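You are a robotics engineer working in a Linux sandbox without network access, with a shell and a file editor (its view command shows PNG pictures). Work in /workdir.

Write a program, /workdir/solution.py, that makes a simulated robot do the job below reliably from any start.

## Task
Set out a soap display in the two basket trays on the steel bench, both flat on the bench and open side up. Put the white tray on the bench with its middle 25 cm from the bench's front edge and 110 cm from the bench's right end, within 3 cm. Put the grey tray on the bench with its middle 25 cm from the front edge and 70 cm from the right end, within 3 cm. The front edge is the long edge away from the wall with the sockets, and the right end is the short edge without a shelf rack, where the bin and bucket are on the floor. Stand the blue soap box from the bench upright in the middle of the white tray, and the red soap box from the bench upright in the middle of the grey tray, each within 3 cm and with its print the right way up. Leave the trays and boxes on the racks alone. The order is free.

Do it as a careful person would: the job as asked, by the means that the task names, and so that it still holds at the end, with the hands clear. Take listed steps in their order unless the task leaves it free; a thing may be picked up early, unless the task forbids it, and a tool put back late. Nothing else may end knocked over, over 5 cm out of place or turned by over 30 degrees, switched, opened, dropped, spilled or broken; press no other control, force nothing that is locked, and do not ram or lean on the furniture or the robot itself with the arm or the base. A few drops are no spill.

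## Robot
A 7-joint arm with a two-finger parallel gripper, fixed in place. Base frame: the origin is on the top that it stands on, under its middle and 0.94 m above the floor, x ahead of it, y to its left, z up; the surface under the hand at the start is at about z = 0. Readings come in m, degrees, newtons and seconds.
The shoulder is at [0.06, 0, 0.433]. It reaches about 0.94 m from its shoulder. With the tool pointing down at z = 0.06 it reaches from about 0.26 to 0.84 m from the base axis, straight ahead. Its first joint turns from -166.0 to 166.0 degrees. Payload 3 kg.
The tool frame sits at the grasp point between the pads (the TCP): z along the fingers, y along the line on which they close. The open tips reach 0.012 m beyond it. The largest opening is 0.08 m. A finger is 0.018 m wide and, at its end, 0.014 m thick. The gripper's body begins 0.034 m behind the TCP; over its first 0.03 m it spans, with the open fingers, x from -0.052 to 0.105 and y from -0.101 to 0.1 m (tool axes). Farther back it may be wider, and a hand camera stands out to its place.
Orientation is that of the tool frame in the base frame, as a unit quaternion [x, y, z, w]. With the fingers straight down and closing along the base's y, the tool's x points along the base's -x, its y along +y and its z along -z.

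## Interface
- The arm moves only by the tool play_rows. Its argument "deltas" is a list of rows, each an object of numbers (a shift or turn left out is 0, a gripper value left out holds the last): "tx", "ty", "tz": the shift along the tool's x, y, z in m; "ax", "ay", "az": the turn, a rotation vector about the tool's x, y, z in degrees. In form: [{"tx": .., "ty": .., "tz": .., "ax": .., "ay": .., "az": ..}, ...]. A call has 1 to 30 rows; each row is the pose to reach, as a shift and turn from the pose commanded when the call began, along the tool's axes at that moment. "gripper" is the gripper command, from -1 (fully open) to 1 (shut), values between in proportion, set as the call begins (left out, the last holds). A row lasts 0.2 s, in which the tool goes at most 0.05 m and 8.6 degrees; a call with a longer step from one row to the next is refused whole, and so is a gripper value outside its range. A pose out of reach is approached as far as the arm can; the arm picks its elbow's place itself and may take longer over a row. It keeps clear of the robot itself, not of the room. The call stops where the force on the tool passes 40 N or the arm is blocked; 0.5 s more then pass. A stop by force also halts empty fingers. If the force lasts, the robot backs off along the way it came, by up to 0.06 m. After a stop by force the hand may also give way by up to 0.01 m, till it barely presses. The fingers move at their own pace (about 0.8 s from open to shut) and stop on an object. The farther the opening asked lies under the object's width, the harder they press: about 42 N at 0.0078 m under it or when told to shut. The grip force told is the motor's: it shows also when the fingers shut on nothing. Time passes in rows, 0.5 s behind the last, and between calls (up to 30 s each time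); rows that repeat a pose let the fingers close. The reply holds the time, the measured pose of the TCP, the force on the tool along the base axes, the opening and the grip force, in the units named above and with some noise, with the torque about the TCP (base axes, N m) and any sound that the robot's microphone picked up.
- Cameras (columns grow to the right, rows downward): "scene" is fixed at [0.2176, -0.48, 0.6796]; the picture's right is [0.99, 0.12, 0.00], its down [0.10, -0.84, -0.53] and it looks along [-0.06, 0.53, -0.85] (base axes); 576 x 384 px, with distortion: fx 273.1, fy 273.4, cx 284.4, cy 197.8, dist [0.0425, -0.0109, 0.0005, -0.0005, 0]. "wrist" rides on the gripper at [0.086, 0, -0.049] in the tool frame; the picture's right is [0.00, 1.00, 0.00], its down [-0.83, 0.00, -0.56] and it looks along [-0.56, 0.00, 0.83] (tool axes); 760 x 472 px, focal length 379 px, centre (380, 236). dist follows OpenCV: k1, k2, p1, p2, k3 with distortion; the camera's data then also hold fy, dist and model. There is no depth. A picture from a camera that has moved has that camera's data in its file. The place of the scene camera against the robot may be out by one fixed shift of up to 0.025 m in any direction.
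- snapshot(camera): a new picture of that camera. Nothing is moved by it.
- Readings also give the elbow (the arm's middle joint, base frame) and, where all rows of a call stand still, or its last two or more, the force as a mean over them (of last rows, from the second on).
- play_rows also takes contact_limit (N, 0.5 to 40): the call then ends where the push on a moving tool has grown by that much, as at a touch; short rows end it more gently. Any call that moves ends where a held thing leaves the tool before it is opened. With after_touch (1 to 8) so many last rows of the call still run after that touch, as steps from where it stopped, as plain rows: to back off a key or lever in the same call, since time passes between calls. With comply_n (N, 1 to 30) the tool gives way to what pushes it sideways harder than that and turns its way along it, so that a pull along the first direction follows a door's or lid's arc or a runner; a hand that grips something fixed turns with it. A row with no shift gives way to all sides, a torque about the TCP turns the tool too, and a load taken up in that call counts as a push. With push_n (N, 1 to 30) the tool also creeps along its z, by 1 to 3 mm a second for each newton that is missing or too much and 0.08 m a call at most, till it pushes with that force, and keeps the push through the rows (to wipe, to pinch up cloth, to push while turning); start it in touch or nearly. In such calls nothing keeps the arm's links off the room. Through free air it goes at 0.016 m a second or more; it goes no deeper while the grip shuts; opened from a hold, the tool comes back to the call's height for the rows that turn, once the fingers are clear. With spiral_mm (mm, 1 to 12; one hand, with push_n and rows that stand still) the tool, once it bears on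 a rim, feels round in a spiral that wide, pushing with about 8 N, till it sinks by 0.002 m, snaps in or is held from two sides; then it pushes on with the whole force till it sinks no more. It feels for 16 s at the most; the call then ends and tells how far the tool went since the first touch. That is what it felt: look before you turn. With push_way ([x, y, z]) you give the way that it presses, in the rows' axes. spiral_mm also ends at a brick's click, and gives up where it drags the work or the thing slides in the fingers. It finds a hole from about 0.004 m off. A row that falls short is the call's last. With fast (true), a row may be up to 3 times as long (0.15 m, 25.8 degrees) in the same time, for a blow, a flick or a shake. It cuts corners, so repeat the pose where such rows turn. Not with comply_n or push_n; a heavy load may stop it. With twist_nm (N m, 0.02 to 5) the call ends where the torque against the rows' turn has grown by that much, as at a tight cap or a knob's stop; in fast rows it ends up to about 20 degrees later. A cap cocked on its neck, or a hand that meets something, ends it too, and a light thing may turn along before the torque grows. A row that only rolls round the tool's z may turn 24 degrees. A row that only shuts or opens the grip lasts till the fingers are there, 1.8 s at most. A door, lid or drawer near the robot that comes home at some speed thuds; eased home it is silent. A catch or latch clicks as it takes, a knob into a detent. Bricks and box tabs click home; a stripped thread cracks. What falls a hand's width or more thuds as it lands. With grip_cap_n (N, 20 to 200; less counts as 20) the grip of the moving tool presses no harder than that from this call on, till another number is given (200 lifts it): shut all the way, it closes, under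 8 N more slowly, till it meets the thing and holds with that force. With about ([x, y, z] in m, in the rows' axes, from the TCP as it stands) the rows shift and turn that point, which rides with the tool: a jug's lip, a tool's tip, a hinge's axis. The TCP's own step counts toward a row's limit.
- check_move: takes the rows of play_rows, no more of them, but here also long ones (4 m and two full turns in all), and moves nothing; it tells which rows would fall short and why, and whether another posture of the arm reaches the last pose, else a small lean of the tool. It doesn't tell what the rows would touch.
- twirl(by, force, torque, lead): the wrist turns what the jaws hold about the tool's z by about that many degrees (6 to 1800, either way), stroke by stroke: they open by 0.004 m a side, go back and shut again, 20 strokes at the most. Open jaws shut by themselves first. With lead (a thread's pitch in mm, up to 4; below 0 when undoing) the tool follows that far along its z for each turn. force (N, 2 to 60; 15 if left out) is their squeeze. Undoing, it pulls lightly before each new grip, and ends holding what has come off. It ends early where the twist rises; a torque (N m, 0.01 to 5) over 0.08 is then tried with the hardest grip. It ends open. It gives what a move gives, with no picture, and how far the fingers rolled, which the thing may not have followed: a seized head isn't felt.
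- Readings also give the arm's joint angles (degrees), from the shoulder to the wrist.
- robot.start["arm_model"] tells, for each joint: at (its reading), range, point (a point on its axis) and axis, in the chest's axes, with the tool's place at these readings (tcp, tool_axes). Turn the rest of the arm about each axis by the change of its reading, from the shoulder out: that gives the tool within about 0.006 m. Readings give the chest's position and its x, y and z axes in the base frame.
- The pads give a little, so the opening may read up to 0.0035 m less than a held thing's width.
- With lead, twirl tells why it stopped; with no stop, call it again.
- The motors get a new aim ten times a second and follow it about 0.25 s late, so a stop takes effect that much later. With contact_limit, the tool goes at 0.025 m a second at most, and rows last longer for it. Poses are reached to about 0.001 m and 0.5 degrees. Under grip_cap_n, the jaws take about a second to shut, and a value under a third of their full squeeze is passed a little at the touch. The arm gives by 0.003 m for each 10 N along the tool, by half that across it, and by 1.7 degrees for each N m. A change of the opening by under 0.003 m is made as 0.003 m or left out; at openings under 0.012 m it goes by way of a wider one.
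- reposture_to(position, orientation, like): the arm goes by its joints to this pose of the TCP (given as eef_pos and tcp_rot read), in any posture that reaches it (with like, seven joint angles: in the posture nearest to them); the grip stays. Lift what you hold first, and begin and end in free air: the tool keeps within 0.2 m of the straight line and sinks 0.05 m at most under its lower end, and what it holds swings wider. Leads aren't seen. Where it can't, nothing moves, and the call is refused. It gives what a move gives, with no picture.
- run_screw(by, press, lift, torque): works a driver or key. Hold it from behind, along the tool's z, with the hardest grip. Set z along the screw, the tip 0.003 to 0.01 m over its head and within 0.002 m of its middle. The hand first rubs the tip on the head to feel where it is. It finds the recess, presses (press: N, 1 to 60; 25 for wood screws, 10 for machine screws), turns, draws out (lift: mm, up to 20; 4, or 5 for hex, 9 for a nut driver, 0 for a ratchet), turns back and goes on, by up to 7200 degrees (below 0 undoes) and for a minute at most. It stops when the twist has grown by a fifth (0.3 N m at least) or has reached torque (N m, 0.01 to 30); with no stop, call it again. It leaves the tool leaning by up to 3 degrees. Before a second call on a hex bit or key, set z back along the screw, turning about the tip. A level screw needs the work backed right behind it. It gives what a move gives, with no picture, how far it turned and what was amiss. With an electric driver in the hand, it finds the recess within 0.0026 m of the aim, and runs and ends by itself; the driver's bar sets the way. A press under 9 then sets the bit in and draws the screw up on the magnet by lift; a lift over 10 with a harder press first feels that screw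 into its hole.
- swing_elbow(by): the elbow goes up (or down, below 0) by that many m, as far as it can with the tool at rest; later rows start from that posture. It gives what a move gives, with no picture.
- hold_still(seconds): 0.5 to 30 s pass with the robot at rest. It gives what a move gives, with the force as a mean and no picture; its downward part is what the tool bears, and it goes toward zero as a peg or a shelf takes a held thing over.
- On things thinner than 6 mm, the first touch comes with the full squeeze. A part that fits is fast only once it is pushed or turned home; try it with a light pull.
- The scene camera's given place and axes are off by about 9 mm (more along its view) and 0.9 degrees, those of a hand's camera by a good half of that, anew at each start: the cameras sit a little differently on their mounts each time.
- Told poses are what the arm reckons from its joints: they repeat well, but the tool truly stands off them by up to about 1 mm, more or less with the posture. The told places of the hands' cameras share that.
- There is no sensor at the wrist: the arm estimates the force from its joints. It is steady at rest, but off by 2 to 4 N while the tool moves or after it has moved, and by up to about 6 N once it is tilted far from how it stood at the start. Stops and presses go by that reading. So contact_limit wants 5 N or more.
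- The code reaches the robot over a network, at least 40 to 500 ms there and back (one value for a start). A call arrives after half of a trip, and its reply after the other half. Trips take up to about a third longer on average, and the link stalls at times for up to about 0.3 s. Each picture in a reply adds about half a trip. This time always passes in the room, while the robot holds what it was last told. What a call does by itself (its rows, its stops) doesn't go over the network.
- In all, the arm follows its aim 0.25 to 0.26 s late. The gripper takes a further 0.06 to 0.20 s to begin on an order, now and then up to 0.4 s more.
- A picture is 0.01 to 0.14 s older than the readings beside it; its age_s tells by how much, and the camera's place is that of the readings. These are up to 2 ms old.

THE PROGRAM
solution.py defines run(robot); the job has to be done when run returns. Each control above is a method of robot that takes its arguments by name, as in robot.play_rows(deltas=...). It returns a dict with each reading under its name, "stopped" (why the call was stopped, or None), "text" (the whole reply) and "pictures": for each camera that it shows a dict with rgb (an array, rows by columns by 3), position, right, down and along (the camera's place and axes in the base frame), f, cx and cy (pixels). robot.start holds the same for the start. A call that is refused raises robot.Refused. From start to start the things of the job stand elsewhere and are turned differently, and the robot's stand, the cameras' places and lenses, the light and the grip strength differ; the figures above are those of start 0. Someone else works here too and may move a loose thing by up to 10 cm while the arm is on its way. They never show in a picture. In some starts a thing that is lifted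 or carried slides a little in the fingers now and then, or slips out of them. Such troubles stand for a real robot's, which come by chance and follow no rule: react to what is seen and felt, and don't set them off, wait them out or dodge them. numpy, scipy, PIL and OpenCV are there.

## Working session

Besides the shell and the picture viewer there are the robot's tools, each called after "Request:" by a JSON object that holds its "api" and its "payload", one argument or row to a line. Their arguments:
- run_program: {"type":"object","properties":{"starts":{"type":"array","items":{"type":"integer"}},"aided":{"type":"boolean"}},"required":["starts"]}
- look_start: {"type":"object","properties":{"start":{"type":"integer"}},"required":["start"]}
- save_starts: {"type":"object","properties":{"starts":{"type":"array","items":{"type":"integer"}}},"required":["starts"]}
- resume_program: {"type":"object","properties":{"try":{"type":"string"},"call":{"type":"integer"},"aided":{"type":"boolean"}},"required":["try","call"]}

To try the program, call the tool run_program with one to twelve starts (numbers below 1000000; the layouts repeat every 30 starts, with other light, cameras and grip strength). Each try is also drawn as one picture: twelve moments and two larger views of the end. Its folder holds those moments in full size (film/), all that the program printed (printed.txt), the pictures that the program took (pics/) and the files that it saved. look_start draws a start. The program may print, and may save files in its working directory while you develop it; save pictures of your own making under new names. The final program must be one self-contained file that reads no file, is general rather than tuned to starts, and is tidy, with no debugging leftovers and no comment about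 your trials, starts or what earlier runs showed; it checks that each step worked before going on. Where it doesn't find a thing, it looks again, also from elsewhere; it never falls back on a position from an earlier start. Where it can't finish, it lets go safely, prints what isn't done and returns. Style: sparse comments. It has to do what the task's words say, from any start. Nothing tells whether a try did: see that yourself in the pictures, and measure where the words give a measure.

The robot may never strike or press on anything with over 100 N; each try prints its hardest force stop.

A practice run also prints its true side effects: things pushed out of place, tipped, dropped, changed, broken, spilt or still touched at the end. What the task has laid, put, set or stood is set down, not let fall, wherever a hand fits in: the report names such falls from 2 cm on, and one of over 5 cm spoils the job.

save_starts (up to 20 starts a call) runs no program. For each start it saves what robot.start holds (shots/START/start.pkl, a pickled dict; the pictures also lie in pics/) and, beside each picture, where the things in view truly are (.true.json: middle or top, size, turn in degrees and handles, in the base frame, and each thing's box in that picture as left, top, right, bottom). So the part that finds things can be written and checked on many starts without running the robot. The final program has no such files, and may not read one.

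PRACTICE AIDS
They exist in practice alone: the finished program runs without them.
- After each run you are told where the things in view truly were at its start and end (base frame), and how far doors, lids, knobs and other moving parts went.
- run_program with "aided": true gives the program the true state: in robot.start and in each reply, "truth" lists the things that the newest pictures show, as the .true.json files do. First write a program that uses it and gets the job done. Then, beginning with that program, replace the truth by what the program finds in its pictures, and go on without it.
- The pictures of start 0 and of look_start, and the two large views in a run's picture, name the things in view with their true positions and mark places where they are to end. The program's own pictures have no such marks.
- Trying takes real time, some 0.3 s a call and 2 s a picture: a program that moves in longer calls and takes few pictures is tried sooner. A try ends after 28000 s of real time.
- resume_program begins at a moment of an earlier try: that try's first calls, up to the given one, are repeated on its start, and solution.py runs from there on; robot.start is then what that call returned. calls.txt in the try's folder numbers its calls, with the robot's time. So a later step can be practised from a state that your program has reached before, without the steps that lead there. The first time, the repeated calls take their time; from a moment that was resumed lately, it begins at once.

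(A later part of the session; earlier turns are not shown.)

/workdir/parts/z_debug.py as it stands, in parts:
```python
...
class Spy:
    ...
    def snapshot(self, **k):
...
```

View /workdir/runs/035_start9233/film.png

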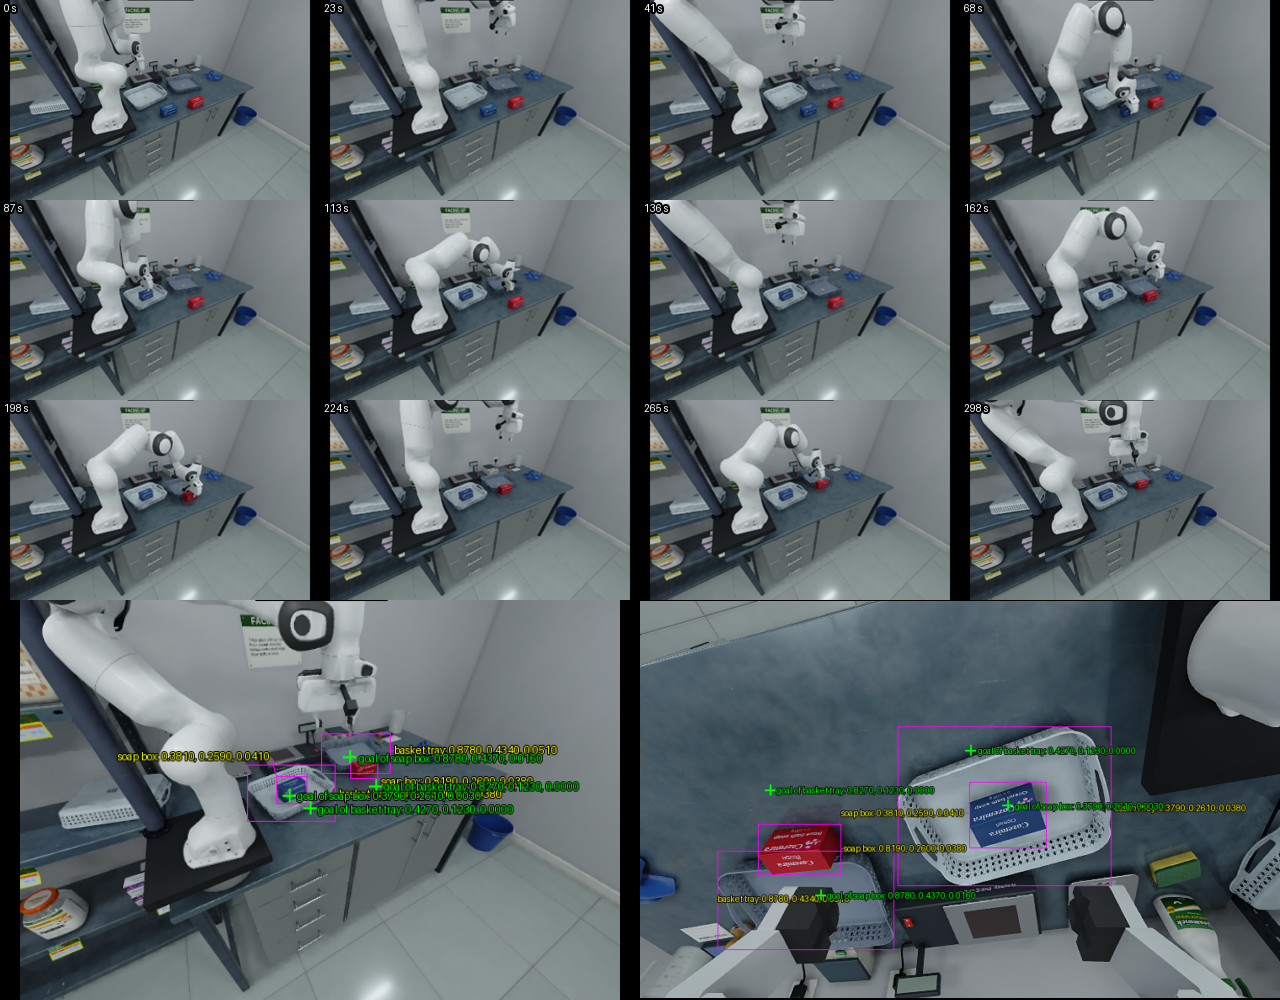

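```bash
cd /workdir; ls runs/035_start9233/pics runs/035_start9233/film; cat parts/e_plan.py
```

```text
runs/035_start9233/film:
00_0s.png
01_23s.png
02_41s.png
03_68s.png
04_87s.png
05_113s.png
06_136s.png
07_162s.png
08_198s.png
09_224s.png
10_265s.png
11_298s.png

runs/035_start9233/pics:
000_scene.json
000_scene.png
000_wrist.json
000_wrist.png
004_wrist.json
004_wrist.png
008_wrist.json
008_wrist.png
011_wrist.json
011_wrist.png
015_wrist.json
015_wrist.png
018_wrist.json
018_wrist.png
022_wrist.json
022_wrist.png
025_wrist.json
025_wrist.png
029_wrist.json
029_wrist.png
033_wrist.json
033_wrist.png
037_wrist.json
037_wrist.png
040_wrist.json
040_wrist.png
045_wrist.json
045_wrist.png
061_wrist.json
061_wrist.png
064_wrist.json
064_wrist.png
069_wrist.json
069_wrist.png
082_wrist.json
082_wrist.png
086_wrist.json
086_wrist.png
091_wrist.json
091_wrist.png
102_wrist.json
102_wrist.png
105_wrist.json
105_wrist.png
109_wrist.json
109_wrist.png
112_wrist.json
112_wrist.png
116_wrist.json
116_wrist.png
120_wrist.json
120_wrist.png
134_wrist.json
134_wrist.png
137_wrist.json
137_wrist.png
142_wrist.json
142_wrist.png
156_wrist.json
156_wrist.png
159_wrist.json
159_wrist.png
163_wrist.json
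163_wrist.png
166_wrist.json
166_wrist.png
169_wrist.json
169_wrist.png
173_wrist.json
173_wrist.png
# ---------------------------------------------------------------- grips

def hand_points(opening):
    """Points of the fingers, the hand's body, the camera and the wrist in the tool frame, each with its padding."""
    fingers = [(x, side * (opening / 2 + share * thickness), z, 0.0) for side in (-1, 1) for x in (-0.009, 0.009)
               for z, thickness in ((0.012, 0.014), (0.0, 0.016), (-0.012, 0.02), (-0.024, 0.025)) for share in (0, 1)]
    outline = [(x, y) for x in (-0.026, 0.026) for y in np.linspace(-0.096, 0.096, 13)]
    outline += [(x, y) for x in (-0.047, 0.048, 0.066, 0.083, 0.1) for y in (-0.02, 0.0, 0.02)]
    body = [(x, y, z, 0.005) for x, y in outline for z in (-0.039, -0.058, -0.078)]
    wrist = [(*(radius * turn("z", angle)[:2, 0]), z, 0.015) for angle in range(0, 360, 30)
             for radius, z in ((0.04, -0.11), (0.04, -0.15), (0.09, -0.21))]
    return np.array(fingers + body + wrist)


PADDING = hand_points(0.0)[:, 3]


@dataclass
class Grips:
    """Hand poses in a thing's own frame, the best first. Depth is how far the TCP goes past its top."""
    p: np.ndarray
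    R: np.ndarray
    opening: np.ndarray
    depth: np.ndarray
    cost: np.ndarray
    points: np.ndarray

    @classmethod
    def listed(cls, grips):
        """From rows of (p, R, opening, depth, cost, the opening that there must be room for)."""
        p, R, opening, depth, cost, room = map(np.array, zip(*sorted(grips, key=lambda g: g[4])))
        hands = {width: hand_points(width)[:, :3] for width in set(room)}
        return cls(p, R, opening, depth, cost, np.array([hands[w] for w in room]) @ R.transpose(0, 2, 1) + p[:, None])

    def __getitem__(self, which):
        return Grips(*(values[which] for values in vars(self).values()))

    def __len__(self):
        return self.cost.size

    def on(self, thing):
        return thing.world(self.p), thing.R @ self.R


def rim_grips():
    """Pinches of a tray's rim; the long sides are best."""
    grips = []
    for side, flip in itertools.product((0, 180), (0, 180)):
        around = turn("z", side)
        grips += [(around @ [x, TRAY_HALF[1] - 0.006, RIM_Z - 0.009], around @ tool_axes(flip),
                   0.04, 0.009, 3 * abs(x), 0.04) for x in (0.0, -0.05, 0.05, -0.09, 0.09, -0.115, 0.115)]
        grips += [(around @ [TRAY_HALF[0], 0, HANDLE_Z - 0.011], around @ turn("y", lean) @ tool_axes(90 + flip),
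                   0.04, 0.011, 1.0 + lean / 50, 0.04) for lean in (0, 18)]
        corner = np.r_[TRAY_HALF - TRAY_CORNER + (TRAY_CORNER - 0.006) / np.sqrt(2), RIM_Z - 0.009]
        grips += [(around @ (corner * [end, 1, 1]), around @ tool_axes(flip - 45 * end), 0.04, 0.009, 1.5, 0.04) for end in (-1, 1)]
    return Grips.listed(grips)


def box_grips():
    """Grips across a box's thickness or height: over a face, or over an edge so that it can be tipped."""
    grips = []
    axes = np.vstack([np.eye(3), -np.eye(3)])
    for across, normal in itertools.product(axes[[1, 2, 4, 5]], axes):
        if across @ normal:
            continue
        along = np.cross(across, normal)
        half = np.abs(along) @ BOX_HALF
        ways_in = [(tilt, offset, abs(tilt) / 8 + 40 * abs(offset)) for tilt in range(-24, 25, 6)
                   for offset in (0.0, -0.04, 0.04) if abs(offset) < half - 0.02]
        ways_in += [(tilt, -np.sign(tilt) * half, 5 + abs(abs(tilt) - 45) / 18) for tilt in (-36, 36, 45)]
        narrow = 0.068 if across[1] else 0.08
        fits = [(opening, depth, shallow + 1.5 * (opening == narrow), opening) for opening in sorted({0.08, narrow})
                for depth, shallow in ((0.026, 0), (0.018, 0.3), (0.01, 1), (0.002, 2))]
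        # Last resorts beside a tray's wall: the very tips only, or a tip that brushes the wall.
        fits += [(narrow, -0.004, 5.5, narrow), (narrow, 0.002, 8, narrow - 0.014)]
        for (tilt, offset, cost), (opening, depth, extra, room) in itertools.product(ways_in, fits):
            z = np.sin(np.radians(tilt)) * along - np.cos(np.radians(tilt)) * normal
            p = normal * BOX_HALF + offset * along + depth * (z if abs(tilt) > 30 else -normal)
            if abs(tilt) < 30 or depth > 0.015:
                grips.append((p, np.column_stack([np.cross(across, z), across, z]), opening, depth, cost + extra, room))
    grips = Grips.listed(grips)
    return grips[(rounded_distance(grips.points, BOX_HALF, 0.0) - PADDING)[:, PADDING > 0].min(axis=1) > 0.002]


RIM_GRIPS, BOX_GRIPS = rim_grips(), box_grips()


# ---------------------------------------------------------------- planning

def stand_distance(points):
    return rounded_distance(points[..., :2] - STAND_MIDDLE, STAND_HALF, 0.0)


def aim(bench, name):
    """A tray's place, moved off the robot's stand if it would touch that."""
    goal = bench.goal(name)
    missing = np.clip(0.006 - stand_distance(goal.world(RIM_POINTS)).min(), 0, 0.016)
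    return goal.placed(goal.p + [missing, 0, 0], goal.yaw)


@dataclass
class Scene:
    """The trays and boxes by colour. `failed` lists hand poses that did not work; a foreseen scene needs `slack`."""
    bench: Bench
    things: dict
    failed: list
    slack: float = 0.0

    def others(self, name):
        return [thing for n, thing in self.things.items() if n != name]

    def carried_by(self, name):
        return [n for n in TRAY_OF if name in PLACES and self.things[name].distance(self.things[n].p) < -0.02]

    def moved(self, name, place, slack=0.0):
        old, things = self.things[name], {**self.things, name: place}
        for n in self.carried_by(name):
            things[n] = replace(things[n], p=place.world(old.local(things[n].p)), R=place.R @ old.R.T @ things[n].R)
        return replace(self, things=things, slack=max(slack, self.slack))

    def tray_placed(self, name, within):
        tray, goal = self.things[name], aim(self.bench, name)
        return flat_distance(tray.p, goal.p) < within and abs(wrap(tray.yaw - goal.yaw, 180)) < 400 * within

    def box_placed(self, name, within):
        return self.things[name].upright and flat_distance(self.things[name].p, self.things[TRAY_OF[name]].p) < within

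    def gaps(self, name, points):
        """How far each point keeps from everything but the named thing and the bench top."""
        z = points[..., 2]
        return np.min([np.maximum(stand_distance(points), z - STAND_TOP),
                       np.maximum(BACK_ROW_Y - self.bench.local(points)[..., 1], z - BACK_ROW_Z)]
                      + [thing.gap(points) for thing in self.others(name)], axis=0)

    def box_room(self, name, box):
        return float(self.gaps(name, box.world(EDGE_POINTS[::2])).min())

    def tray_room(self, name, tray):
        """How much room a tray has toward each thing that it must not run into."""
        rim, riding = tray.world(RIM_POINTS[::2]), self.carried_by(name)
        gaps = [self.things[n].distance(rim).min() for n in PLACES if n != name]
        gaps += [tray.distance(self.things[n].world(EDGE_POINTS[::4])).min() for n in TRAY_OF if n not in riding]
        return np.array(gaps + [stand_distance(rim).min() + 0.008])

    def reachable(self, grips, thing):
        grips = grips[grips.R[:, :, 2] @ thing.R[2] < -0.57]
        p, R = grips.on(thing)
        good = in_reach(p, R, self.slack) & in_reach(p - 0.07 * R[..., 2], R)
        for failed_p, failed_R in self.failed:
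            good &= (np.linalg.norm(p - failed_p, axis=1) > 0.015) | (np.sum(R * failed_R, axis=(1, 2)) < 2.98)
        return grips[good]

    def clear(self, grips, name):
        margin = (0.007 if name in PLACES else 0.003) + 0.4 * self.slack
        for part in (PADDING == 0, PADDING > 0):
            points = self.things[name].world(grips.points[:, part])
            grips = grips[(np.minimum(self.gaps(name, points), points[..., 2]) - PADDING[part] > margin).all(axis=1)]
        return grips

    def lasting(self, grips, name, path):
        """The grips that stay in reach and clear of everything while the thing goes along the path."""
        for place in path:
            grips = grips and self.reachable(grips, place)
        for place in path:
            grips = grips and self.moved(name, place).clear(grips, name)
        return grips


@dataclass
class Step:
    """Take the named thing with this grip and bring it along the path, from where it is to where it is to be."""
    name: str
    grip: Grips
    path: list
    cost: float


def carry_paths(scene, name, target):
    """A box's ways to the target: low down but for a hop over what is in between, or level all the way."""
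    box = scene.things[name]
    low = [place.resting(0.02) for place in box.way_to(target, 0.02, 10)]
    rooms = np.array([scene.box_room(name, place) for place in low])
    needed = np.clip(rooms[0], 0.002, 0.012)
    if rooms[1:].min() >= needed:
        yield [box] + low + [target]
    tight = np.flatnonzero(rooms < 0.03)
    for height in (0.05, HANDLE_Z + 0.02, 0.15):
        high = [place.resting(height) for place in low]
        if all(scene.box_room(name, place) >= needed for place in high):
            if tight.size:
                up, down = max(tight[0] - 1, 0), min(tight[-1] + 1, len(low) - 1)
                yield [box] + low[:up + 1] + high[up:down + 1] + low[down:] + [target]
            yield [box, low[0]] + high + [low[-1], target]
            return


def plan_carry(scene, name, targets, limit):
    """The cheapest way, if any is under the limit, to set a box down at one of the (target, extra cost) pairs."""
    box, best = scene.things[name], None
    at_box = scene.lasting(BOX_GRIPS[BOX_GRIPS.cost < limit], name, [box])
    for target, extra in targets if at_box else ():
        grips = scene.lasting(at_box[at_box.cost + extra < limit], name, [target])
        if grips and scene.bench.local(target.world(EDGE_POINTS))[:, 1].min() > 0.02 and scene.box_room(name, target) > 0.008:
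            for path in carry_paths(scene, name, target):
                if lasting := scene.lasting(grips, name, path[1:-1]):
                    # A grip by the fingertips is for moves low down, where a slip does no harm.
                    risky = (lasting.depth < 0.005) & (max(place.bottom for place in path) > 0.03)
                    costs = lasting.cost + extra + 6 * risky
                    if costs.min() < limit:
                        limit = costs.min()
                        best = Step(name, lasting[costs.argmin()], path, limit)
                    break
    return best


def plan_box(scene, name, limit):
    """A box's next step: to its tray's middle if it is upright, else a quarter turn on the way to that."""
    box, tray = scene.things[name], scene.things[TRAY_OF[name]]
    if box.upright:
        targets = [(box.placed(tray.p, box.yaw + wrap(yaw - box.yaw, 180)), extra)
                   for yaw, extra in ((tray.yaw, 0), (azimuth(tray.p), 3), (box.yaw, 4))]
    else:
        axis = "z" if abs(box.R[2, 1]) > 0.7 else "y"
        targets = [(replace(box, R=turn("z", yaw) @ box.R @ turn(axis, way)), abs(yaw) / 90)
                   for yaw in sorted(range(-165, 180, 15), key=abs) for way in (-90, 90)]
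        targets = [(target, extra) for target, extra in targets if target.upright or abs(target.R[2, 0]) > 0.7]
    return plan_carry(scene, name, [(target.resting(TRAY_FLOOR_Z), extra) for target, extra in targets], limit)


def plan_slide(scene, name, target, limit):
    """A straight slide of a tray to the target, held by its rim; None if something is in the way."""
    tray = scene.things[name]
    path = tray.way_to(tray.placed(target.p, tray.yaw + wrap(target.yaw - tray.yaw, 180)), 0.03, 6)
    needed = np.minimum(0.012, scene.tray_room(name, tray) - 0.002)
    if any((scene.tray_room(name, place) < needed).any() for place in path[:0:-1]):
        return None
    extra = 1 + 3 * flat_distance(tray.p, target.p)
    grips = scene.lasting(RIM_GRIPS[RIM_GRIPS.cost + extra < limit], name, path)
    if not grips:
        return None
    grip = grips[np.argmin(grips.cost + 0.5 * scene.bench.local(tray.world(grips.p))[:, 1])]
    return Step(name, grip, path, grip.cost + extra)


def plan_trays(scene, limit):
    """The first of the slides that bring the trays to their places, in the order that is easiest."""
    best = None
    for order in itertools.permutations(n for n in PLACES if not scene.tray_placed(n, 0.01)):
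        state, steps = scene, []
        for name in order:
            if step := plan_slide(state, name, aim(scene.bench, name), limit):
                steps.append(step)
                state = state.moved(name, step.path[-1])
        if steps and len(steps) == len(order) and sum(s.cost for s in steps) < limit:
            limit = sum(s.cost for s in steps)
            best = replace(steps[0], cost=limit)
    return best


def spare_places(scene):
    """(least cost, name, place) to put a thing for a while, on the stretch of bench that the trays take up anyway."""
    bench, places = scene.bench, []
    covered = np.vstack([bench.local(t.world(RIM_POINTS)) for n in PLACES for t in (bench.goal(n), scene.things[n])])
    low, high = covered.min(axis=0) - [0.04, 0.005, 1], [covered[:, 0].max() + 0.04, BACK_ROW_Y, 1]
    shifts = (0.0, -0.03, 0.02, 0.04, -0.06, 0.06, -0.09, 0.09, -0.13, 0.13, -0.18, 0.18)
    for name in PLACES:
        tray = scene.things[name]
        for place in [aim(bench, name)] + [tray.placed(tray.p + bench.R @ [dx, dy, 0], yaw)
                                           for dx, dy, yaw in itertools.product(shifts, shifts, (bench.yaw, tray.yaw))]:
            rim = bench.local(place.world(RIM_POINTS[::4]))
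            if (rim > low).all() and (rim < high).all() and (scene.tray_room(name, place) > 0.012).all():
                places.append((1 + 3 * flat_distance(place.p, tray.p), name, place))
    rests = [scene.things[n].world([x, 0, 0]) for n in PLACES for x in (0.0, -0.04, 0.04)]
    rests += [bench.goal(n).world([x, y, 0]) for n in PLACES for x in (-0.15, -0.05, 0.05, 0.15) for y in (-0.14, -0.06, 0.04)]
    for name in (n for n in TRAY_OF if not scene.box_placed(n, 0.014)):
        box = scene.things[name]
        for rest, yaw in itertools.product(rests, range(0, 180, 30)):
            place = box.placed(rest, box.yaw + wrap(bench.yaw + yaw - box.yaw, 180)).resting(TRAY_FLOOR_Z)
            if scene.box_room(name, place) > 0.02:
                places.append((2.5 + 3 * flat_distance(rest, box.p) + abs(wrap(place.yaw - box.yaw)) / 300, name, place))
    return sorted(places, key=lambda entry: entry[0])


def plan_move(scene, least, name, place, limit):
    if name in PLACES:
        return plan_slide(scene, name, place, limit)
    return plan_carry(scene, name, [(place, least)], limit)


def after_one_move(scene, plan, limit=np.inf):
    """The move that makes room for the plan at the least cost in all."""
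    best = None
    for least, name, place in spare_places(scene):
        if least >= limit:
            break
        if ((then := plan(scene.moved(name, place, 0.005), limit=limit - least))
                and (step := plan_move(scene, least, name, place, limit - then.cost))):
            limit = step.cost + then.cost
            best = step
    return best


def after_two_moves(scene, plan):
    steps = [step for entry in spare_places(scene) if (step := plan_move(scene, *entry, np.inf))]
    for name in scene.things:
        own = [step for step in steps if step.name == name]
        for step in own[::1 + len(own) // 8]:
            if after_one_move(scene.moved(name, step.path[-1], 0.005), plan):
                return step
    return None


def next_step(scene, waiting):
    """What to do next, given the boxes that are yet to be stood in their trays."""
    waiting = sorted(waiting, key=lambda n: (scene.things[n].upright, flat_distance(scene.things[TRAY_OF[n]].p, SHOULDER)))
    plans = [(partial(plan_box, name=n), scene.things[n].upright) for n in waiting] or [(plan_trays, False)]
    for plan, choosy in plans:
        step = plan(scene, limit=np.inf)
        if step is None or (choosy and step.cost > 1.5):
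            step = after_one_move(scene, plan, step.cost - 0.3 if step else np.inf) or step
        if step:
            return step
    return next(filter(None, (after_two_moves(scene, plan) for plan, _ in plans)), None)
```

```bash
cd /workdir; python3 - <<'E'
from PIL import Image, ImageDraw
import glob
d='runs/035_start9233/pics/'
names=['064','069','082','086','091','102','105','109','112','116','120','134','137','142','156','159']
W,H=506,314
im=Image.new('RGB',(W*4,H*4))
for i,n in enumerate(names):
    p=Image.open(d+n+'_wrist.png').resize((W,H)); ImageDraw.Draw(p).text((5,5),n,fill='yellow'); im.paste(p,((i%4)*W,(i//4)*H))
im.save('/tmp/sheet.png')
E
cat runs/035_start9233/calls.txt | sed -n 30,66p; cat parts/d_arm.py
```

```text
30 41.0 s play_rows
31 41.3 s snapshot
32 43.8 s reposture_to
33 44.8 s play_rows
34 45.1 s snapshot
35 59.6 s reposture_to
36 62.0 s play_rows
37 62.9 s play_rows
38 63.2 s snapshot
39 67.5 s play_rows
40 69.7 s play_rows
41 74.3 s play_rows
42 80.9 s play_rows
43 83.0 s play_rows
44 85.2 s play_rows
45 87.2 s play_rows
46 89.2 s play_rows
47 91.5 s reposture_to
48 92.5 s play_rows
49 92.8 s snapshot
50 95.2 s reposture_to
51 96.1 s play_rows
52 96.4 s snapshot
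53 104.7 s reposture_to
54 107.1 s play_rows
55 108.0 s play_rows
56 108.3 s snapshot
57 112.6 s play_rows
58 114.8 s play_rows
59 119.2 s play_rows
60 121.4 s play_rows
61 123.4 s play_rows
62 125.4 s play_rows
63 127.5 s play_rows
64 132.6 s reposture_to
65 133.5 s play_rows
66 133.8 s snapshot
# ---------------------------------------------------------------- the arm

def tool_axes(facing, tilt=0.0):
    """Fingers down, the camera looking toward `facing`; tilt swings the fingertips that way."""
    return turn("z", facing) @ turn("y", -tilt) @ TOOL_DOWN


def azimuth(p):
    return heading(p - SHOULDER)


def around_shoulder(angle, radius, z):
    return at_height(SHOULDER + radius * turn("z", angle)[:, 0], z)


def wrist_state(p, R):
    """With the elbow up: the shoulder's distance from the wrist, and the wrist's bend, sideways lean and roll."""
    z = R[..., 2]
    flange = p - HAND_LENGTH * z - SHOULDER
    out = level_out = unit(np.cross(z, np.cross(UP, flange)))
    level_left = np.cross(level_out, z)
    for _ in range(2):
        wrist = flange - WRIST_OFFSET * out
        stretch = np.sqrt(dot(wrist, wrist))
        cosine = (stretch ** 2 + FOREARM ** 2 - UPPER_ARM ** 2) / (2 * FOREARM * stretch)
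        droop = np.arccos(np.minimum(cosine, 1)) + FOREARM_KINK - np.arcsin(wrist[..., 2:] / stretch)
        forearm = np.cos(droop) * unit(wrist * [1, 1, 0]) - np.sin(droop) * UP
        bend, lean = dot(forearm, level_out), dot(forearm, level_left)
        out = unit(np.maximum(bend, 0.3) * level_out + lean * level_left)
    roll = wrap(np.degrees(np.arctan2(-dot(R[..., 1], out), -dot(R[..., 0], out))) - MID_ROLL) + MID_ROLL
    return stretch[..., 0], np.degrees(np.arcsin(bend[..., 0])), np.degrees(np.arcsin(lean[..., 0])), roll[..., 0]


def in_reach(p, R, slack=0.0):
    stretch, bend, lean, roll = wrist_state(p, R)
    off_axis = np.linalg.norm((p - HAND_LENGTH * R[..., 2] - SHOULDER)[..., :2], axis=-1)
    spare_roll = np.where(bend > -5, 149, 80)  # a wrist that is bent back may flip, which uses up the last joint's range
    return ((R[..., 2, 2] < -0.57) & (off_axis > 0.2 + slack) & (stretch > 0.225 + slack) & (stretch < 0.708 - slack)
            & (np.abs(roll - MID_ROLL) < spare_roll) & (bend > np.where(np.abs(lean) < 10, -26, 10)))


def untilted(R):
    return Rotation.align_vectors(-UP, R[:, 2])[0].as_matrix() @ R


def free_air(p):
    """A point high over p, at an easy distance from the shoulder."""
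    return around_shoulder(azimuth(p), np.clip(flat_distance(p, SHOULDER), 0.35, 0.68), max(p[2], 0.3))


def straight(start, end, step):
    (pa, Ra), (pb, Rb) = start, end
    n = int(max(np.linalg.norm(pb - pa) / step, angle_between(Ra, Rb) / min(7.5, 250 * step))) + 1
    return [(pa + (pb - pa) * t, blend(Ra, Rb, t)) for t in np.arange(1, n + 1) / n]


def through(poses, step):
    return [pose for a, b in zip(poses, poses[1:]) for pose in straight(a, b, step)]


def gripper_value(opening):
    return float(np.clip(1 - opening / 0.04, -1, 1))


class Arm:
    def __init__(self, robot):
        self.robot = robot
        self.reading = robot.start
        self.camera_offset = None

    @property
    def pose(self):
        return np.array(self.reading["eef_pos"]), Rotation.from_quat(self.reading["tcp_rot"]).as_matrix()

    @property
    def gap(self):
        return self.reading["finger_gap"]

    def is_at(self, p, R):
        return np.linalg.norm(self.pose[0] - p) < 0.008 and angle_between(self.pose[1], R) < 3

    def follow(self, poses, **options):
        """Runs through the poses and settles on the last. False if the call was stopped."""
        poses = poses + poses[-1:]
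        while poses:
            p0, R0 = self.pose
            poses = straight(self.pose, poses[0], 0.048) + poses[1:]
            rows = [np.r_[R0.T @ (p - p0), Rotation.from_matrix(R0.T @ R).as_rotvec(degrees=True)] for p, R in poses[:30]]
            deltas = [dict(zip(("tx", "ty", "tz", "ax", "ay", "az"), map(float, row))) for row in rows]
            self.reading = self.robot.play_rows(deltas=deltas, **options)
            if self.reading["stopped"]:
                return False
            if len(poses) > 30 and np.linalg.norm(self.pose[0] - poses[29][0]) > 0.03:
                return False
            poses = poses[30:]
        return True

    def line(self, p, R=None, step=0.04, **options):
        return self.follow(straight(self.pose, (p, self.pose[1] if R is None else R), step), **options)

    def withdraw(self):
        """Up into free air; if that falls short, once more gently while the wrist unwinds. True once there."""
        p, R = self.pose
        if p[2] < 0.29:
            self.follow(through([(p, R), (p + 0.04 * UP, R), (free_air(p), untilted(R))], 0.04))
        if self.pose[0][2] < 0.25:
            self.line(around_shoulder(azimuth(p), 0.45, 0.3), tool_axes(azimuth(p) + MID_ROLL), 0.01, contact_limit=15)
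        return self.pose[0][2] > 0.25

    def hop(self, p, R):
        """Through free air by the joints, into the posture with the elbow up."""
        like = [azimuth(p), 0.0, 0.0, 110.0, 0.0, 70.0, -float(wrist_state(p, R)[3])]
        try:
            self.reading = self.robot.reposture_to(position=p.tolist(), like=like,
                                                   orientation=Rotation.from_matrix(R).as_quat().tolist())
        except self.robot.Refused:
            self.line(p, R)

    def travel(self, p, R, **options):
        """Up, round the shoulder and down to a pose. True once there."""
        if not self.withdraw():
            return False
        start, over = azimuth(self.pose[0]), free_air(p)
        for angle in np.linspace(start, azimuth(p), int(abs(azimuth(p) - start) / 75) + 2)[1:-1]:
            self.hop(around_shoulder(angle, 0.45, 0.5), tool_axes(angle))
        if p[2] == over[2]:
            self.hop(over, R)
        else:
            self.hop(over, untilted(R))
            if np.linalg.norm(self.pose[0] - over) < 0.05:
                self.follow(through([self.pose, (p + 0.04 * UP, R), (p, R)], 0.035), **options)
        return self.is_at(p, R)

    def grip(self, opening):
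        self.reading = self.robot.play_rows(deltas=[{}] * 5, gripper=gripper_value(opening))

    def look(self):
        self.reading = self.robot.play_rows(deltas=[{}])
        view = View(self.robot.snapshot(camera="wrist")["pictures"]["wrist"], *self.pose, self.gap)
        if self.camera_offset is not None:
            view.correct(self.camera_offset)
            view.mask_fingers(8)
        return view

    def look_from(self, angle, radius, z, roll, tilt):
        if self.gap < 0.075 and self.withdraw():
            self.grip(0.08)
        self.travel(around_shoulder(angle, radius, z), tool_axes(angle + roll, tilt))
        return self.look()
```

View /tmp/sheet.png

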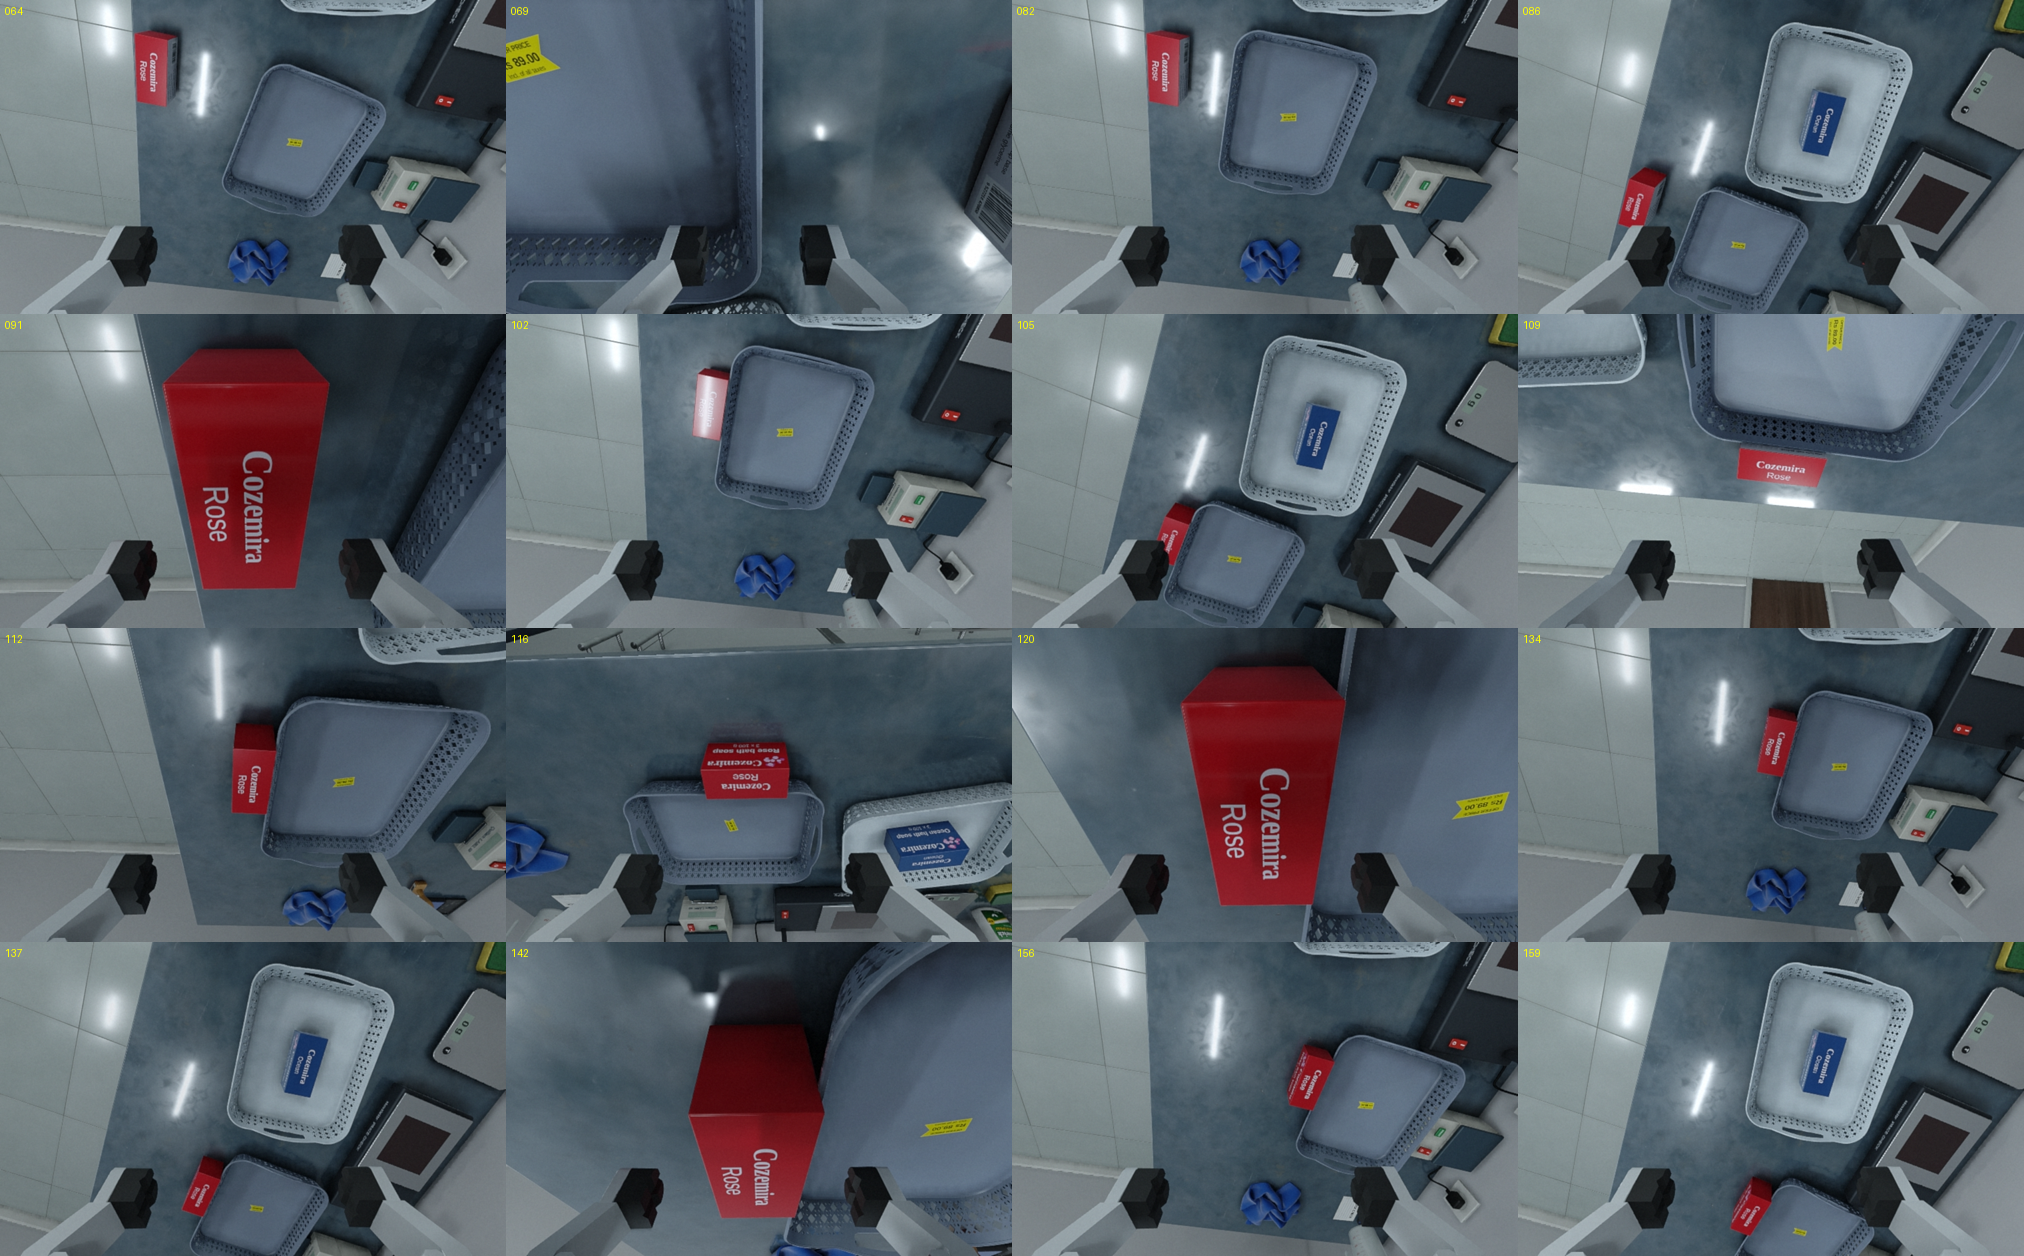

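```bash
cd /workdir; cp solution.py /tmp/final_solution.py; cat > solution.py <<'E'
def run(robot):
    print(robot.start["text"][:900])
    p = robot.snapshot(camera="wrist")
    p = robot.snapshot(camera="scene")
E
cat parts/a_head.py; cat dev/build.sh; cat parts/z_debug.py
```

```text
"""Soap display: stand each soap box in its tray, then slide the trays to their places on the bench."""
import itertools
from dataclasses import dataclass, replace
from functools import partial

import cv2
import numpy as np
from scipy.optimize import least_squares
from scipy.spatial.transform import Rotation

# The job: tray middles as (from the right end, from the front edge), and the tray that each box goes in.
PLACES = {"white": (1.10, 0.25), "grey": (0.70, 0.25)}
TRAY_OF = {"blue": "white", "red": "grey"}

BOX_HALF = np.array([0.065, 0.030, 0.0375])
PRINTED = 0.033  # the contrast from which a face counts as lettered
TRAY_HALF = np.array([0.177, 0.147])
TRAY_CORNER = 0.048
RIM_Z, HANDLE_Z, TRAY_FLOOR_Z = 0.063, 0.077, 0.003
FLOOR_Z = -0.94
BACK_ROW_Y, BACK_ROW_Z = 0.58, 0.22  # the strip along the wall is taken by other things

SHOULDER = np.array([0.06, 0.0, 0.433])
UPPER_ARM, FOREARM, FOREARM_KINK, WRIST_OFFSET, HAND_LENGTH = 0.3266, 0.3928, 0.212, 0.088, 0.207
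MID_ROLL = 40.0  # the hand's roll with the last joint in the middle of its range
UP = np.array([0.0, 0.0, 1.0])
TOOL_DOWN = np.diag([-1.0, 1.0, -1.0])
STAND_MIDDLE, STAND_HALF, STAND_TOP = np.array([-0.025, 0.0]), np.array([0.175, 0.132]), 0.1

ON_THE_FLAT = np.eye(6)[[0, 1, 5]]  # the freedoms of a thing that rests on the bench


class Trouble(Exception):
    """The job cannot go on."""


# ---------------------------------------------------------------- geometry

def turn(axis, degrees):
    c, s = np.cos(np.radians(degrees)), np.sin(np.radians(degrees))
    i, j = {"x": (1, 2), "y": (2, 0), "z": (0, 1)}[axis]
    R = np.eye(3)
    R[i, i], R[i, j], R[j, i], R[j, j] = c, -s, s, c
    return R


def wrap(degrees, period=360.0):
    return (degrees + period / 2) % period - period / 2


def heading(v):
    return float(np.degrees(np.arctan2(v[1], v[0])))


def unit(v):
    return v / (np.linalg.norm(v, axis=-1, keepdims=True) + 1e-12)


def dot(a, b):
    return np.sum(a * b, axis=-1, keepdims=True)


def at_height(p, z):
    return np.array([p[0], p[1], z])


def flat_distance(a, b):
    return float(np.hypot(a[0] - b[0], a[1] - b[1]))


def angle_between(Ra, Rb):
    return float(np.degrees(Rotation.from_matrix(Ra.T @ Rb).magnitude()))


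def blend(Ra, Rb, t):
    return Ra @ Rotation.from_rotvec(Rotation.from_matrix(Ra.T @ Rb).as_rotvec() * t).as_matrix()


def rounded_distance(xy, half, radius):
    """Signed distance from a rounded rectangle round the origin."""
    q = np.abs(xy) - half + radius
    return np.linalg.norm(np.maximum(q, 0), axis=-1) + np.minimum(q.max(axis=-1), 0) - radius


def tray_rim(step=0.008):
    """Points and tangents of the rim's outer edge, with the raised handle at each end."""
    a, b = TRAY_HALF - TRAY_CORNER
    arc = np.linspace(0, np.pi / 2, 10)[1:-1]
    side = np.linspace(0, b, round(b / step))[1:]
    quarter = np.vstack([np.c_[np.full(len(side), TRAY_HALF[0]), side],
                         np.c_[a + TRAY_CORNER * np.cos(arc), b + TRAY_CORNER * np.sin(arc)],
                         np.c_[np.linspace(a, step / 2, round(a / step)), np.full(round(a / step), TRAY_HALF[1])]])
    half = np.vstack([[[TRAY_HALF[0], 0]], quarter, quarter[::-1] * [-1, 1]])
    xy = np.vstack([half, -half])
    bulge = np.cos(np.pi / 2 * np.minimum(np.abs(xy[:, 1]) / 0.082, 1)) ** 1.2
    points = np.c_[xy[:, 0] + np.sign(xy[:, 0]) * 0.004 * bulge, xy[:, 1], RIM_Z + (HANDLE_Z - RIM_Z) * bulge]
    return points, unit(np.roll(points, -1, 0) - np.roll(points, 1, 0))


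def box_edges(step=0.005):
    """Points and tangents of a box's edges, and the normals of the two faces that meet there."""
    points, tangents, normals = [], [], []
    for k, si, sj in itertools.product(range(3), (-1, 1), (-1, 1)):
        along, ni, nj = np.eye(3)[k], si * np.eye(3)[(k + 1) % 3], sj * np.eye(3)[(k + 2) % 3]
        span = BOX_HALF[k] - 0.004
        for t in np.linspace(-span, span, round(2 * span / step)):
            points.append((ni + nj) * (BOX_HALF - 0.0003) + t * along)
            tangents.append(along)
            normals.append((ni, nj))
    return np.array(points), np.array(tangents), np.array(normals)


RIM_POINTS, RIM_TANGENTS = tray_rim()
EDGE_POINTS, EDGE_TANGENTS, EDGE_NORMALS = box_edges()


@dataclass
class Body:
    p: np.ndarray
    R: np.ndarray
    quality: float = 0.0

    @property
    def yaw(self):
        return heading(self.R[:, 0])

    def world(self, points):
        return np.asarray(points) @ self.R.T + self.p

    def local(self, points):
        return (np.asarray(points) - self.p) @ self.R

    def placed(self, xy, yaw):
        return replace(self, p=at_height(xy, self.p[2]), R=turn("z", yaw - self.yaw) @ self.R)

    def way_to(self, target, step, degrees):
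        n = 2 + int(max(flat_distance(self.p, target.p) / step, angle_between(self.R, target.R) / degrees))
        return [replace(self, p=self.p + (target.p - self.p) * t, R=blend(self.R, target.R, t)) for t in np.linspace(0, 1, n)]

    def nudged(self, step):
        """Moved by a shift and a rotation vector (radians), both along the base's axes."""
        return replace(self, p=self.p + step[:3], R=Rotation.from_rotvec(step[3:]).as_matrix() @ self.R)


@dataclass
class Edge(Body):
    """A stretch of the bench's front edge, along x, with the bench on its +y side."""
    span: tuple = (-1.0, 1.0)

    def outline(self, eye):
        x = np.arange(*self.span, 0.01)
        return self.world(np.c_[x, 0 * x, 0 * x]), np.tile(self.R[:, 0], (len(x), 1))


class Bench(Edge):
    """Origin at the front right corner, x to the right, y toward the wall."""

    def outline(self, eye):
        front, along = super().outline(eye)
        y = np.arange(0.02, 0.7, 0.005)
        return (np.vstack([front, self.world(np.c_[0 * y, y, 0 * y])]),
                np.vstack([along, np.tile(self.R[:, 1], (len(y), 1))]))

    def goal(self, colour):
        from_end, from_front = PLACES[colour]
        return Tray(self.world([-from_end, from_front, 0.0]), self.R)


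class Tray(Body):
    def outline(self, eye):
        return self.world(RIM_POINTS), RIM_TANGENTS @ self.R.T

    def distance(self, points):
        return rounded_distance(self.local(points)[..., :2], TRAY_HALF, TRAY_CORNER)

    def gap(self, points):
        """How far the points keep from its slanted wall."""
        local = self.local(points)
        distance = rounded_distance(local[..., :2], TRAY_HALF, TRAY_CORNER)
        top = np.where(np.abs(local[..., 1]) < 0.075, HANDLE_Z, RIM_Z)
        inset = 0.004 + 0.33 * np.maximum(RIM_Z - local[..., 2], 0)
        return np.maximum(np.maximum(distance, -distance - inset), local[..., 2] - top)

    def hides(self, points, eye):
        at_rim = points + (eye - points) * np.maximum(RIM_Z - points[..., 2:], 0) / (eye[2] - points[..., 2:])
        return (self.distance(points) < -0.005) != (self.distance(at_rim) < -0.005)


class Box(Body):
    """x along its length, y across its front and back, z toward its printed top."""

    def outline(self, eye):
        facing = np.einsum("nkc,nc->nk", EDGE_NORMALS, unit(self.local(eye) - EDGE_POINTS))
        seen = facing.max(axis=1) > 0.05
        return self.world(EDGE_POINTS[seen]), EDGE_TANGENTS[seen] @ self.R.T

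    def gap(self, points):
        return rounded_distance(self.local(points), BOX_HALF, 0.0)

    def hides(self, points, eye):
        start, ray = self.local(eye), self.local(points) - self.local(eye)
        ends = (np.array([-1, 1])[:, None, None] * (BOX_HALF + 0.003) - start) / (ray + 1e-12)
        enter, leave = ends.min(axis=0).max(axis=1), ends.max(axis=0).min(axis=1)
        return (enter < leave) & (enter < 1)

    def resting(self, z):
        """The same box with its lowest point at that height."""
        return replace(self, p=at_height(self.p, z + np.abs(self.R[2]) @ BOX_HALF))

    def face(self, axis, side, share, step):
        """A grid of points over the middle of a face."""
        i, j = (k for k in range(3) if k != axis)
        a, b = np.meshgrid(*(np.arange(-share * BOX_HALF[k], share * BOX_HALF[k], step) + step / 2 for k in (i, j)))
        return self.p + side * BOX_HALF[axis] * self.R[:, axis] + a[..., None] * self.R[:, i] + b[..., None] * self.R[:, j]

    @property
    def bottom(self):
        return float(self.p[2] - np.abs(self.R[2]) @ BOX_HALF)

    @property
    def upright(self):
        return self.R[2, 2] > 0.98

    @property
    def yaw(self):
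        return heading(self.R[:, 0] if abs(self.R[2, 0]) < 0.7 else self.R[:, 1])


#!/bin/bash
cd /workdir
if [ "$1" = final ]; then cat parts/[a-y]_*.py > solution.py; else cat parts/*.py > solution.py; fi
python3 -c "import ast;ast.parse(open('solution.py').read())"; wc -l solution.py


# ---- development logging
import pickle, time, traceback
_run = run


class Spy:
    def __init__(self, robot):
        self.robot, self.start, self.Refused = robot, robot.start, robot.Refused
        self.log, self.out, self.last, self.seen = [], open("out.txt", "w"), robot.start, {}
        self.calls = 0

    def pr(self, *a):
        print(*a, file=self.out, flush=True)

    def changes(self, r):
        ch = []
        for t in r.get("truth") or []:
            if t["name"] in ("soap box", "basket tray"):
                k = (t["name"][:4], tuple(t["centre"]), t["yaw"], t["tilt"])
                if k not in self.seen:
                    ch.append(k)
                    self.seen[k] = 1
        return ch or ""

    def play_rows(self, **k):
        r = self.last = self.robot.play_rows(**k)
        self.calls += 1
        ch = self.changes(r)
        if len(k["deltas"]) > 1 or ch:
            self.pr(f"  #{self.calls}", r["clock"], len(k["deltas"]), {a: b for a, b in k.items() if a != "deltas"} or "",
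                    r["eef_pos"], r["ft_force"], r["finger_gap"], "j3", round(r["joint angles"][2]), "e", r["elbow"][2], r.get("heard") or "", (r["stopped"] or "")[:70], ch)
        return r

    def reposture_to(self, **k):
        try:
            r = self.last = self.robot.reposture_to(**k)
        except self.Refused as e:
            self.pr("  REFUSED", str(e)[:200], np.round(k["position"], 3), np.round(k["like"]))
            raise
        self.calls += 1
        self.pr(f"  #{self.calls} hop", r["clock"], r["eef_pos"], np.round(r["joint angles"]).astype(int).tolist(), r["stopped"] or "", self.changes(r))
        return r

    def snapshot(self, **k):
        r = self.robot.snapshot(**k)
        self.calls += 1
        tag = "/".join(f.name for f in traceback.extract_stack()[-6:-1] if f.name not in ("wrapped", "look", "run", "work"))
        self.log.append(dict(tag=tag, pic=r["pictures"][k["camera"]], truth=r.get("truth"), call=self.calls,
                             offset=self.job.arm.camera_offset,
                             reading={a: b for a, b in self.last.items() if a not in ("truth", "pictures", "text")}))
        self.pr(f"  #{self.calls} pic {len(self.log) - 1}", self.changes(r))
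        return r


def run(robot):
    spy = Spy(robot)

    def brief(o):
        if isinstance(o, Step):
            p, R = o.grip.on(o.path[0])
            return (f"{o.name} cost {o.cost:.1f} grip {np.round(p, 3)} tilt {np.degrees(np.arccos(min(1, -R[2, 2]))):.0f} d{o.grip.depth} o{o.grip.opening} "
                    f"to {brief(o.path[-1])}" + (f" h{max(q.bottom for q in o.path):.2f}" if o.name in TRAY_OF else ""))
        if isinstance(o, Grips):
            return "ok"
        if isinstance(o, Body):
            return f"{np.round(o.p, 3)} {o.yaw:.1f} up{np.round(o.R[:, 2], 1) if o.R[2, 2] < 0.99 else ''} q{o.quality:.2f}"
        return str(o)[:100] if isinstance(o, (bool, np.bool_, type(None), str)) else ""

    def trace(name):
        f = getattr(Job, name)

        def wrapped(self, *a, **k):
            spy.job = self
            t = time.process_time()
            if name == "close_in":
                spy.pr("STEP", brief(a[0]))
            r = f(self, *a, **k)
            spy.pr(name, brief(r), f"cpu {time.process_time() - t:.1f}")
            if name == "look_round":
                spy.pr("   scene", "; ".join(f"{c} {brief(b)}" for c, b in self.scene.things.items()))
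            if name == "close_in":
                spy.pr("   seen", brief(self.scene.things[a[0].name]))
            if name == "survey":
                spy.pr("   bench", brief(self.bench), [np.round(self.bench.goal(c).p, 4) for c in PLACES], np.round(self.arm.camera_offset, 4))
            return r
        setattr(Job, name, wrapped)

    for name in ("work", "survey", "look_round", "close_in", "take", "carry", "lower"):
        trace(name)
    try:
        _run(spy)
    finally:
        for r in spy.log:
            r["pic"] = {**r["pic"], "rgb": cv2.imencode(".png", r["pic"]["rgb"])[1]}
        pickle.dump(spy.log, open("log.pkl", "wb"))
```

Request:
{"api": "resume_program", "payload": {
  "try": "035_start9233",
  "call": 76
}}

```text
start 9233: the program ran to its end; ended at 158 s after 2 calls; force stops 0; side effects: none; picture: runs/036_start9233/film.png
truly, at the start (base frame, m): basket tray middle [0.379, 0.261, 0.038], turned 10.0 degrees; stocking bench top top [0.677, 0.323, 0.0], turned 0.0 degrees; basket tray middle [0.855, 0.272, 0.038], turned -10.0 degrees; soap box middle [0.456, -0.032, 0.038], turned 0.0 degrees; tray top [0.379, 0.261, 0.003], turned 10.0 degrees; soap box middle [0.726, -0.065, 0.038], turned 0.0 degrees; grey tray top [0.855, 0.272, 0.003], turned -10.0 degrees; price checker middle [0.535, 0.595, 0.095], turned 0.0 degrees; kitchen scale middle [0.175, 0.645, 0.009], turned 0.0 degrees
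truly, at the end (base frame, m): basket tray middle [0.379, 0.261, 0.038], turned 10.0 degrees; stocking bench top top [0.677, 0.323, 0.0], turned 0.0 degrees; basket tray middle [0.797, 0.215, 0.038], turned -1.0 degrees; soap box middle [0.381, 0.259, 0.041], turned 10.0 degrees; tray top [0.379, 0.261, 0.003], turned 10.0 degrees; soap box middle [0.751, 0.038, 0.038], turned -1.0 degrees; grey tray top [0.797, 0.215, 0.003], turned -1.0 degrees
truly, parts that move: top drawer unit drawer slides from 0 (shut) to 465 (open) mm: 0 at the start, 0 to 0 on the way, 0 at the end; second drawer unit drawer slides from 0 (shut) to 465 (open) mm: 0 at the start, 0 to 0 on the way, 0 at the end
clock: 157.1
eef_pos: [0.7597, 0.0682, 0.1468]
tcp_rot: [0.007, 1.0, 0.001, 0.002]
ft_force: [-0.3, -2.8, 1.3]
torque: [0.27, 0.02, -0.03]
finger_gap: 0.0
gripper_force: 4.9
joint angles: [5.4, 48.9, 0.2, 88.2, 0.0, 42.7, 6.3]
elbow: [0.3511, 0.0281, 0.579]
joints allow a turn about the tool's z of: [130.0, -240.0]
chest position: [0.0, -0.0001, 0.4331]
chest axes: [[1.0, -0.0001, 0.0], [0.0001, 1.0, 0.0], [0.0, 0.0, 1.0]]
stopped in row 13: the held thing left the tool; the commanded pose is now the measured one
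```

Request:
{"api": "resume_program", "payload": {
  "try": "035_start9233",
  "call": 101
}}

```text
start 9233: the program ran to its end; ended at 206 s after 2 calls; force stops 0; side effects: grey tray is still touched; soap was dropped, not set down; picture: runs/037_start9233/film.png
truly, at the start (base frame, m): basket tray middle [0.379, 0.261, 0.038], turned 10.0 degrees; stocking bench top top [0.677, 0.323, 0.0], turned 0.0 degrees; basket tray middle [0.855, 0.272, 0.038], turned -10.0 degrees; soap box middle [0.456, -0.032, 0.038], turned 0.0 degrees; tray top [0.379, 0.261, 0.003], turned 10.0 degrees; soap box middle [0.726, -0.065, 0.038], turned 0.0 degrees; grey tray top [0.855, 0.272, 0.003], turned -10.0 degrees; price checker middle [0.535, 0.595, 0.095], turned 0.0 degrees; kitchen scale middle [0.175, 0.645, 0.009], turned 0.0 degrees
truly, at the end (base frame, m): basket tray middle [0.379, 0.261, 0.038], turned 10.0 degrees; stocking bench top top [0.677, 0.323, 0.0], turned 0.0 degrees; basket tray middle [0.827, 0.288, 0.081], turned -1.0 degrees; soap box middle [0.381, 0.259, 0.041], turned 10.0 degrees; tray top [0.379, 0.261, 0.003], turned 10.0 degrees; soap box middle [0.813, 0.38, 0.048], turned -1.0 degrees; grey tray top [0.827, 0.275, 0.048], turned -1.0 degrees
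clock: 205.0
eef_pos: [0.781, 0.1601, 0.1602]
tcp_rot: [0.007, 1.0, -0.005, 0.001]
ft_force: [-0.7, -2.7, -1.8]
torque: [-0.01, 0.09, 0.17]
finger_gap: 0.0022
gripper_force: 39.8
joint angles: [13.0, 54.0, -0.5, 76.2, -0.3, 49.9, 13.7]
elbow: [0.3571, 0.0681, 0.552]
joints allow a turn about the tool's z of: [120.0, -240.0]
chest position: [0.0, -0.0001, 0.4331]
chest axes: [[1.0, 0.0, -0.0001], [0.0, 1.0, 0.0], [0.0001, 0.0, 1.0]]
```

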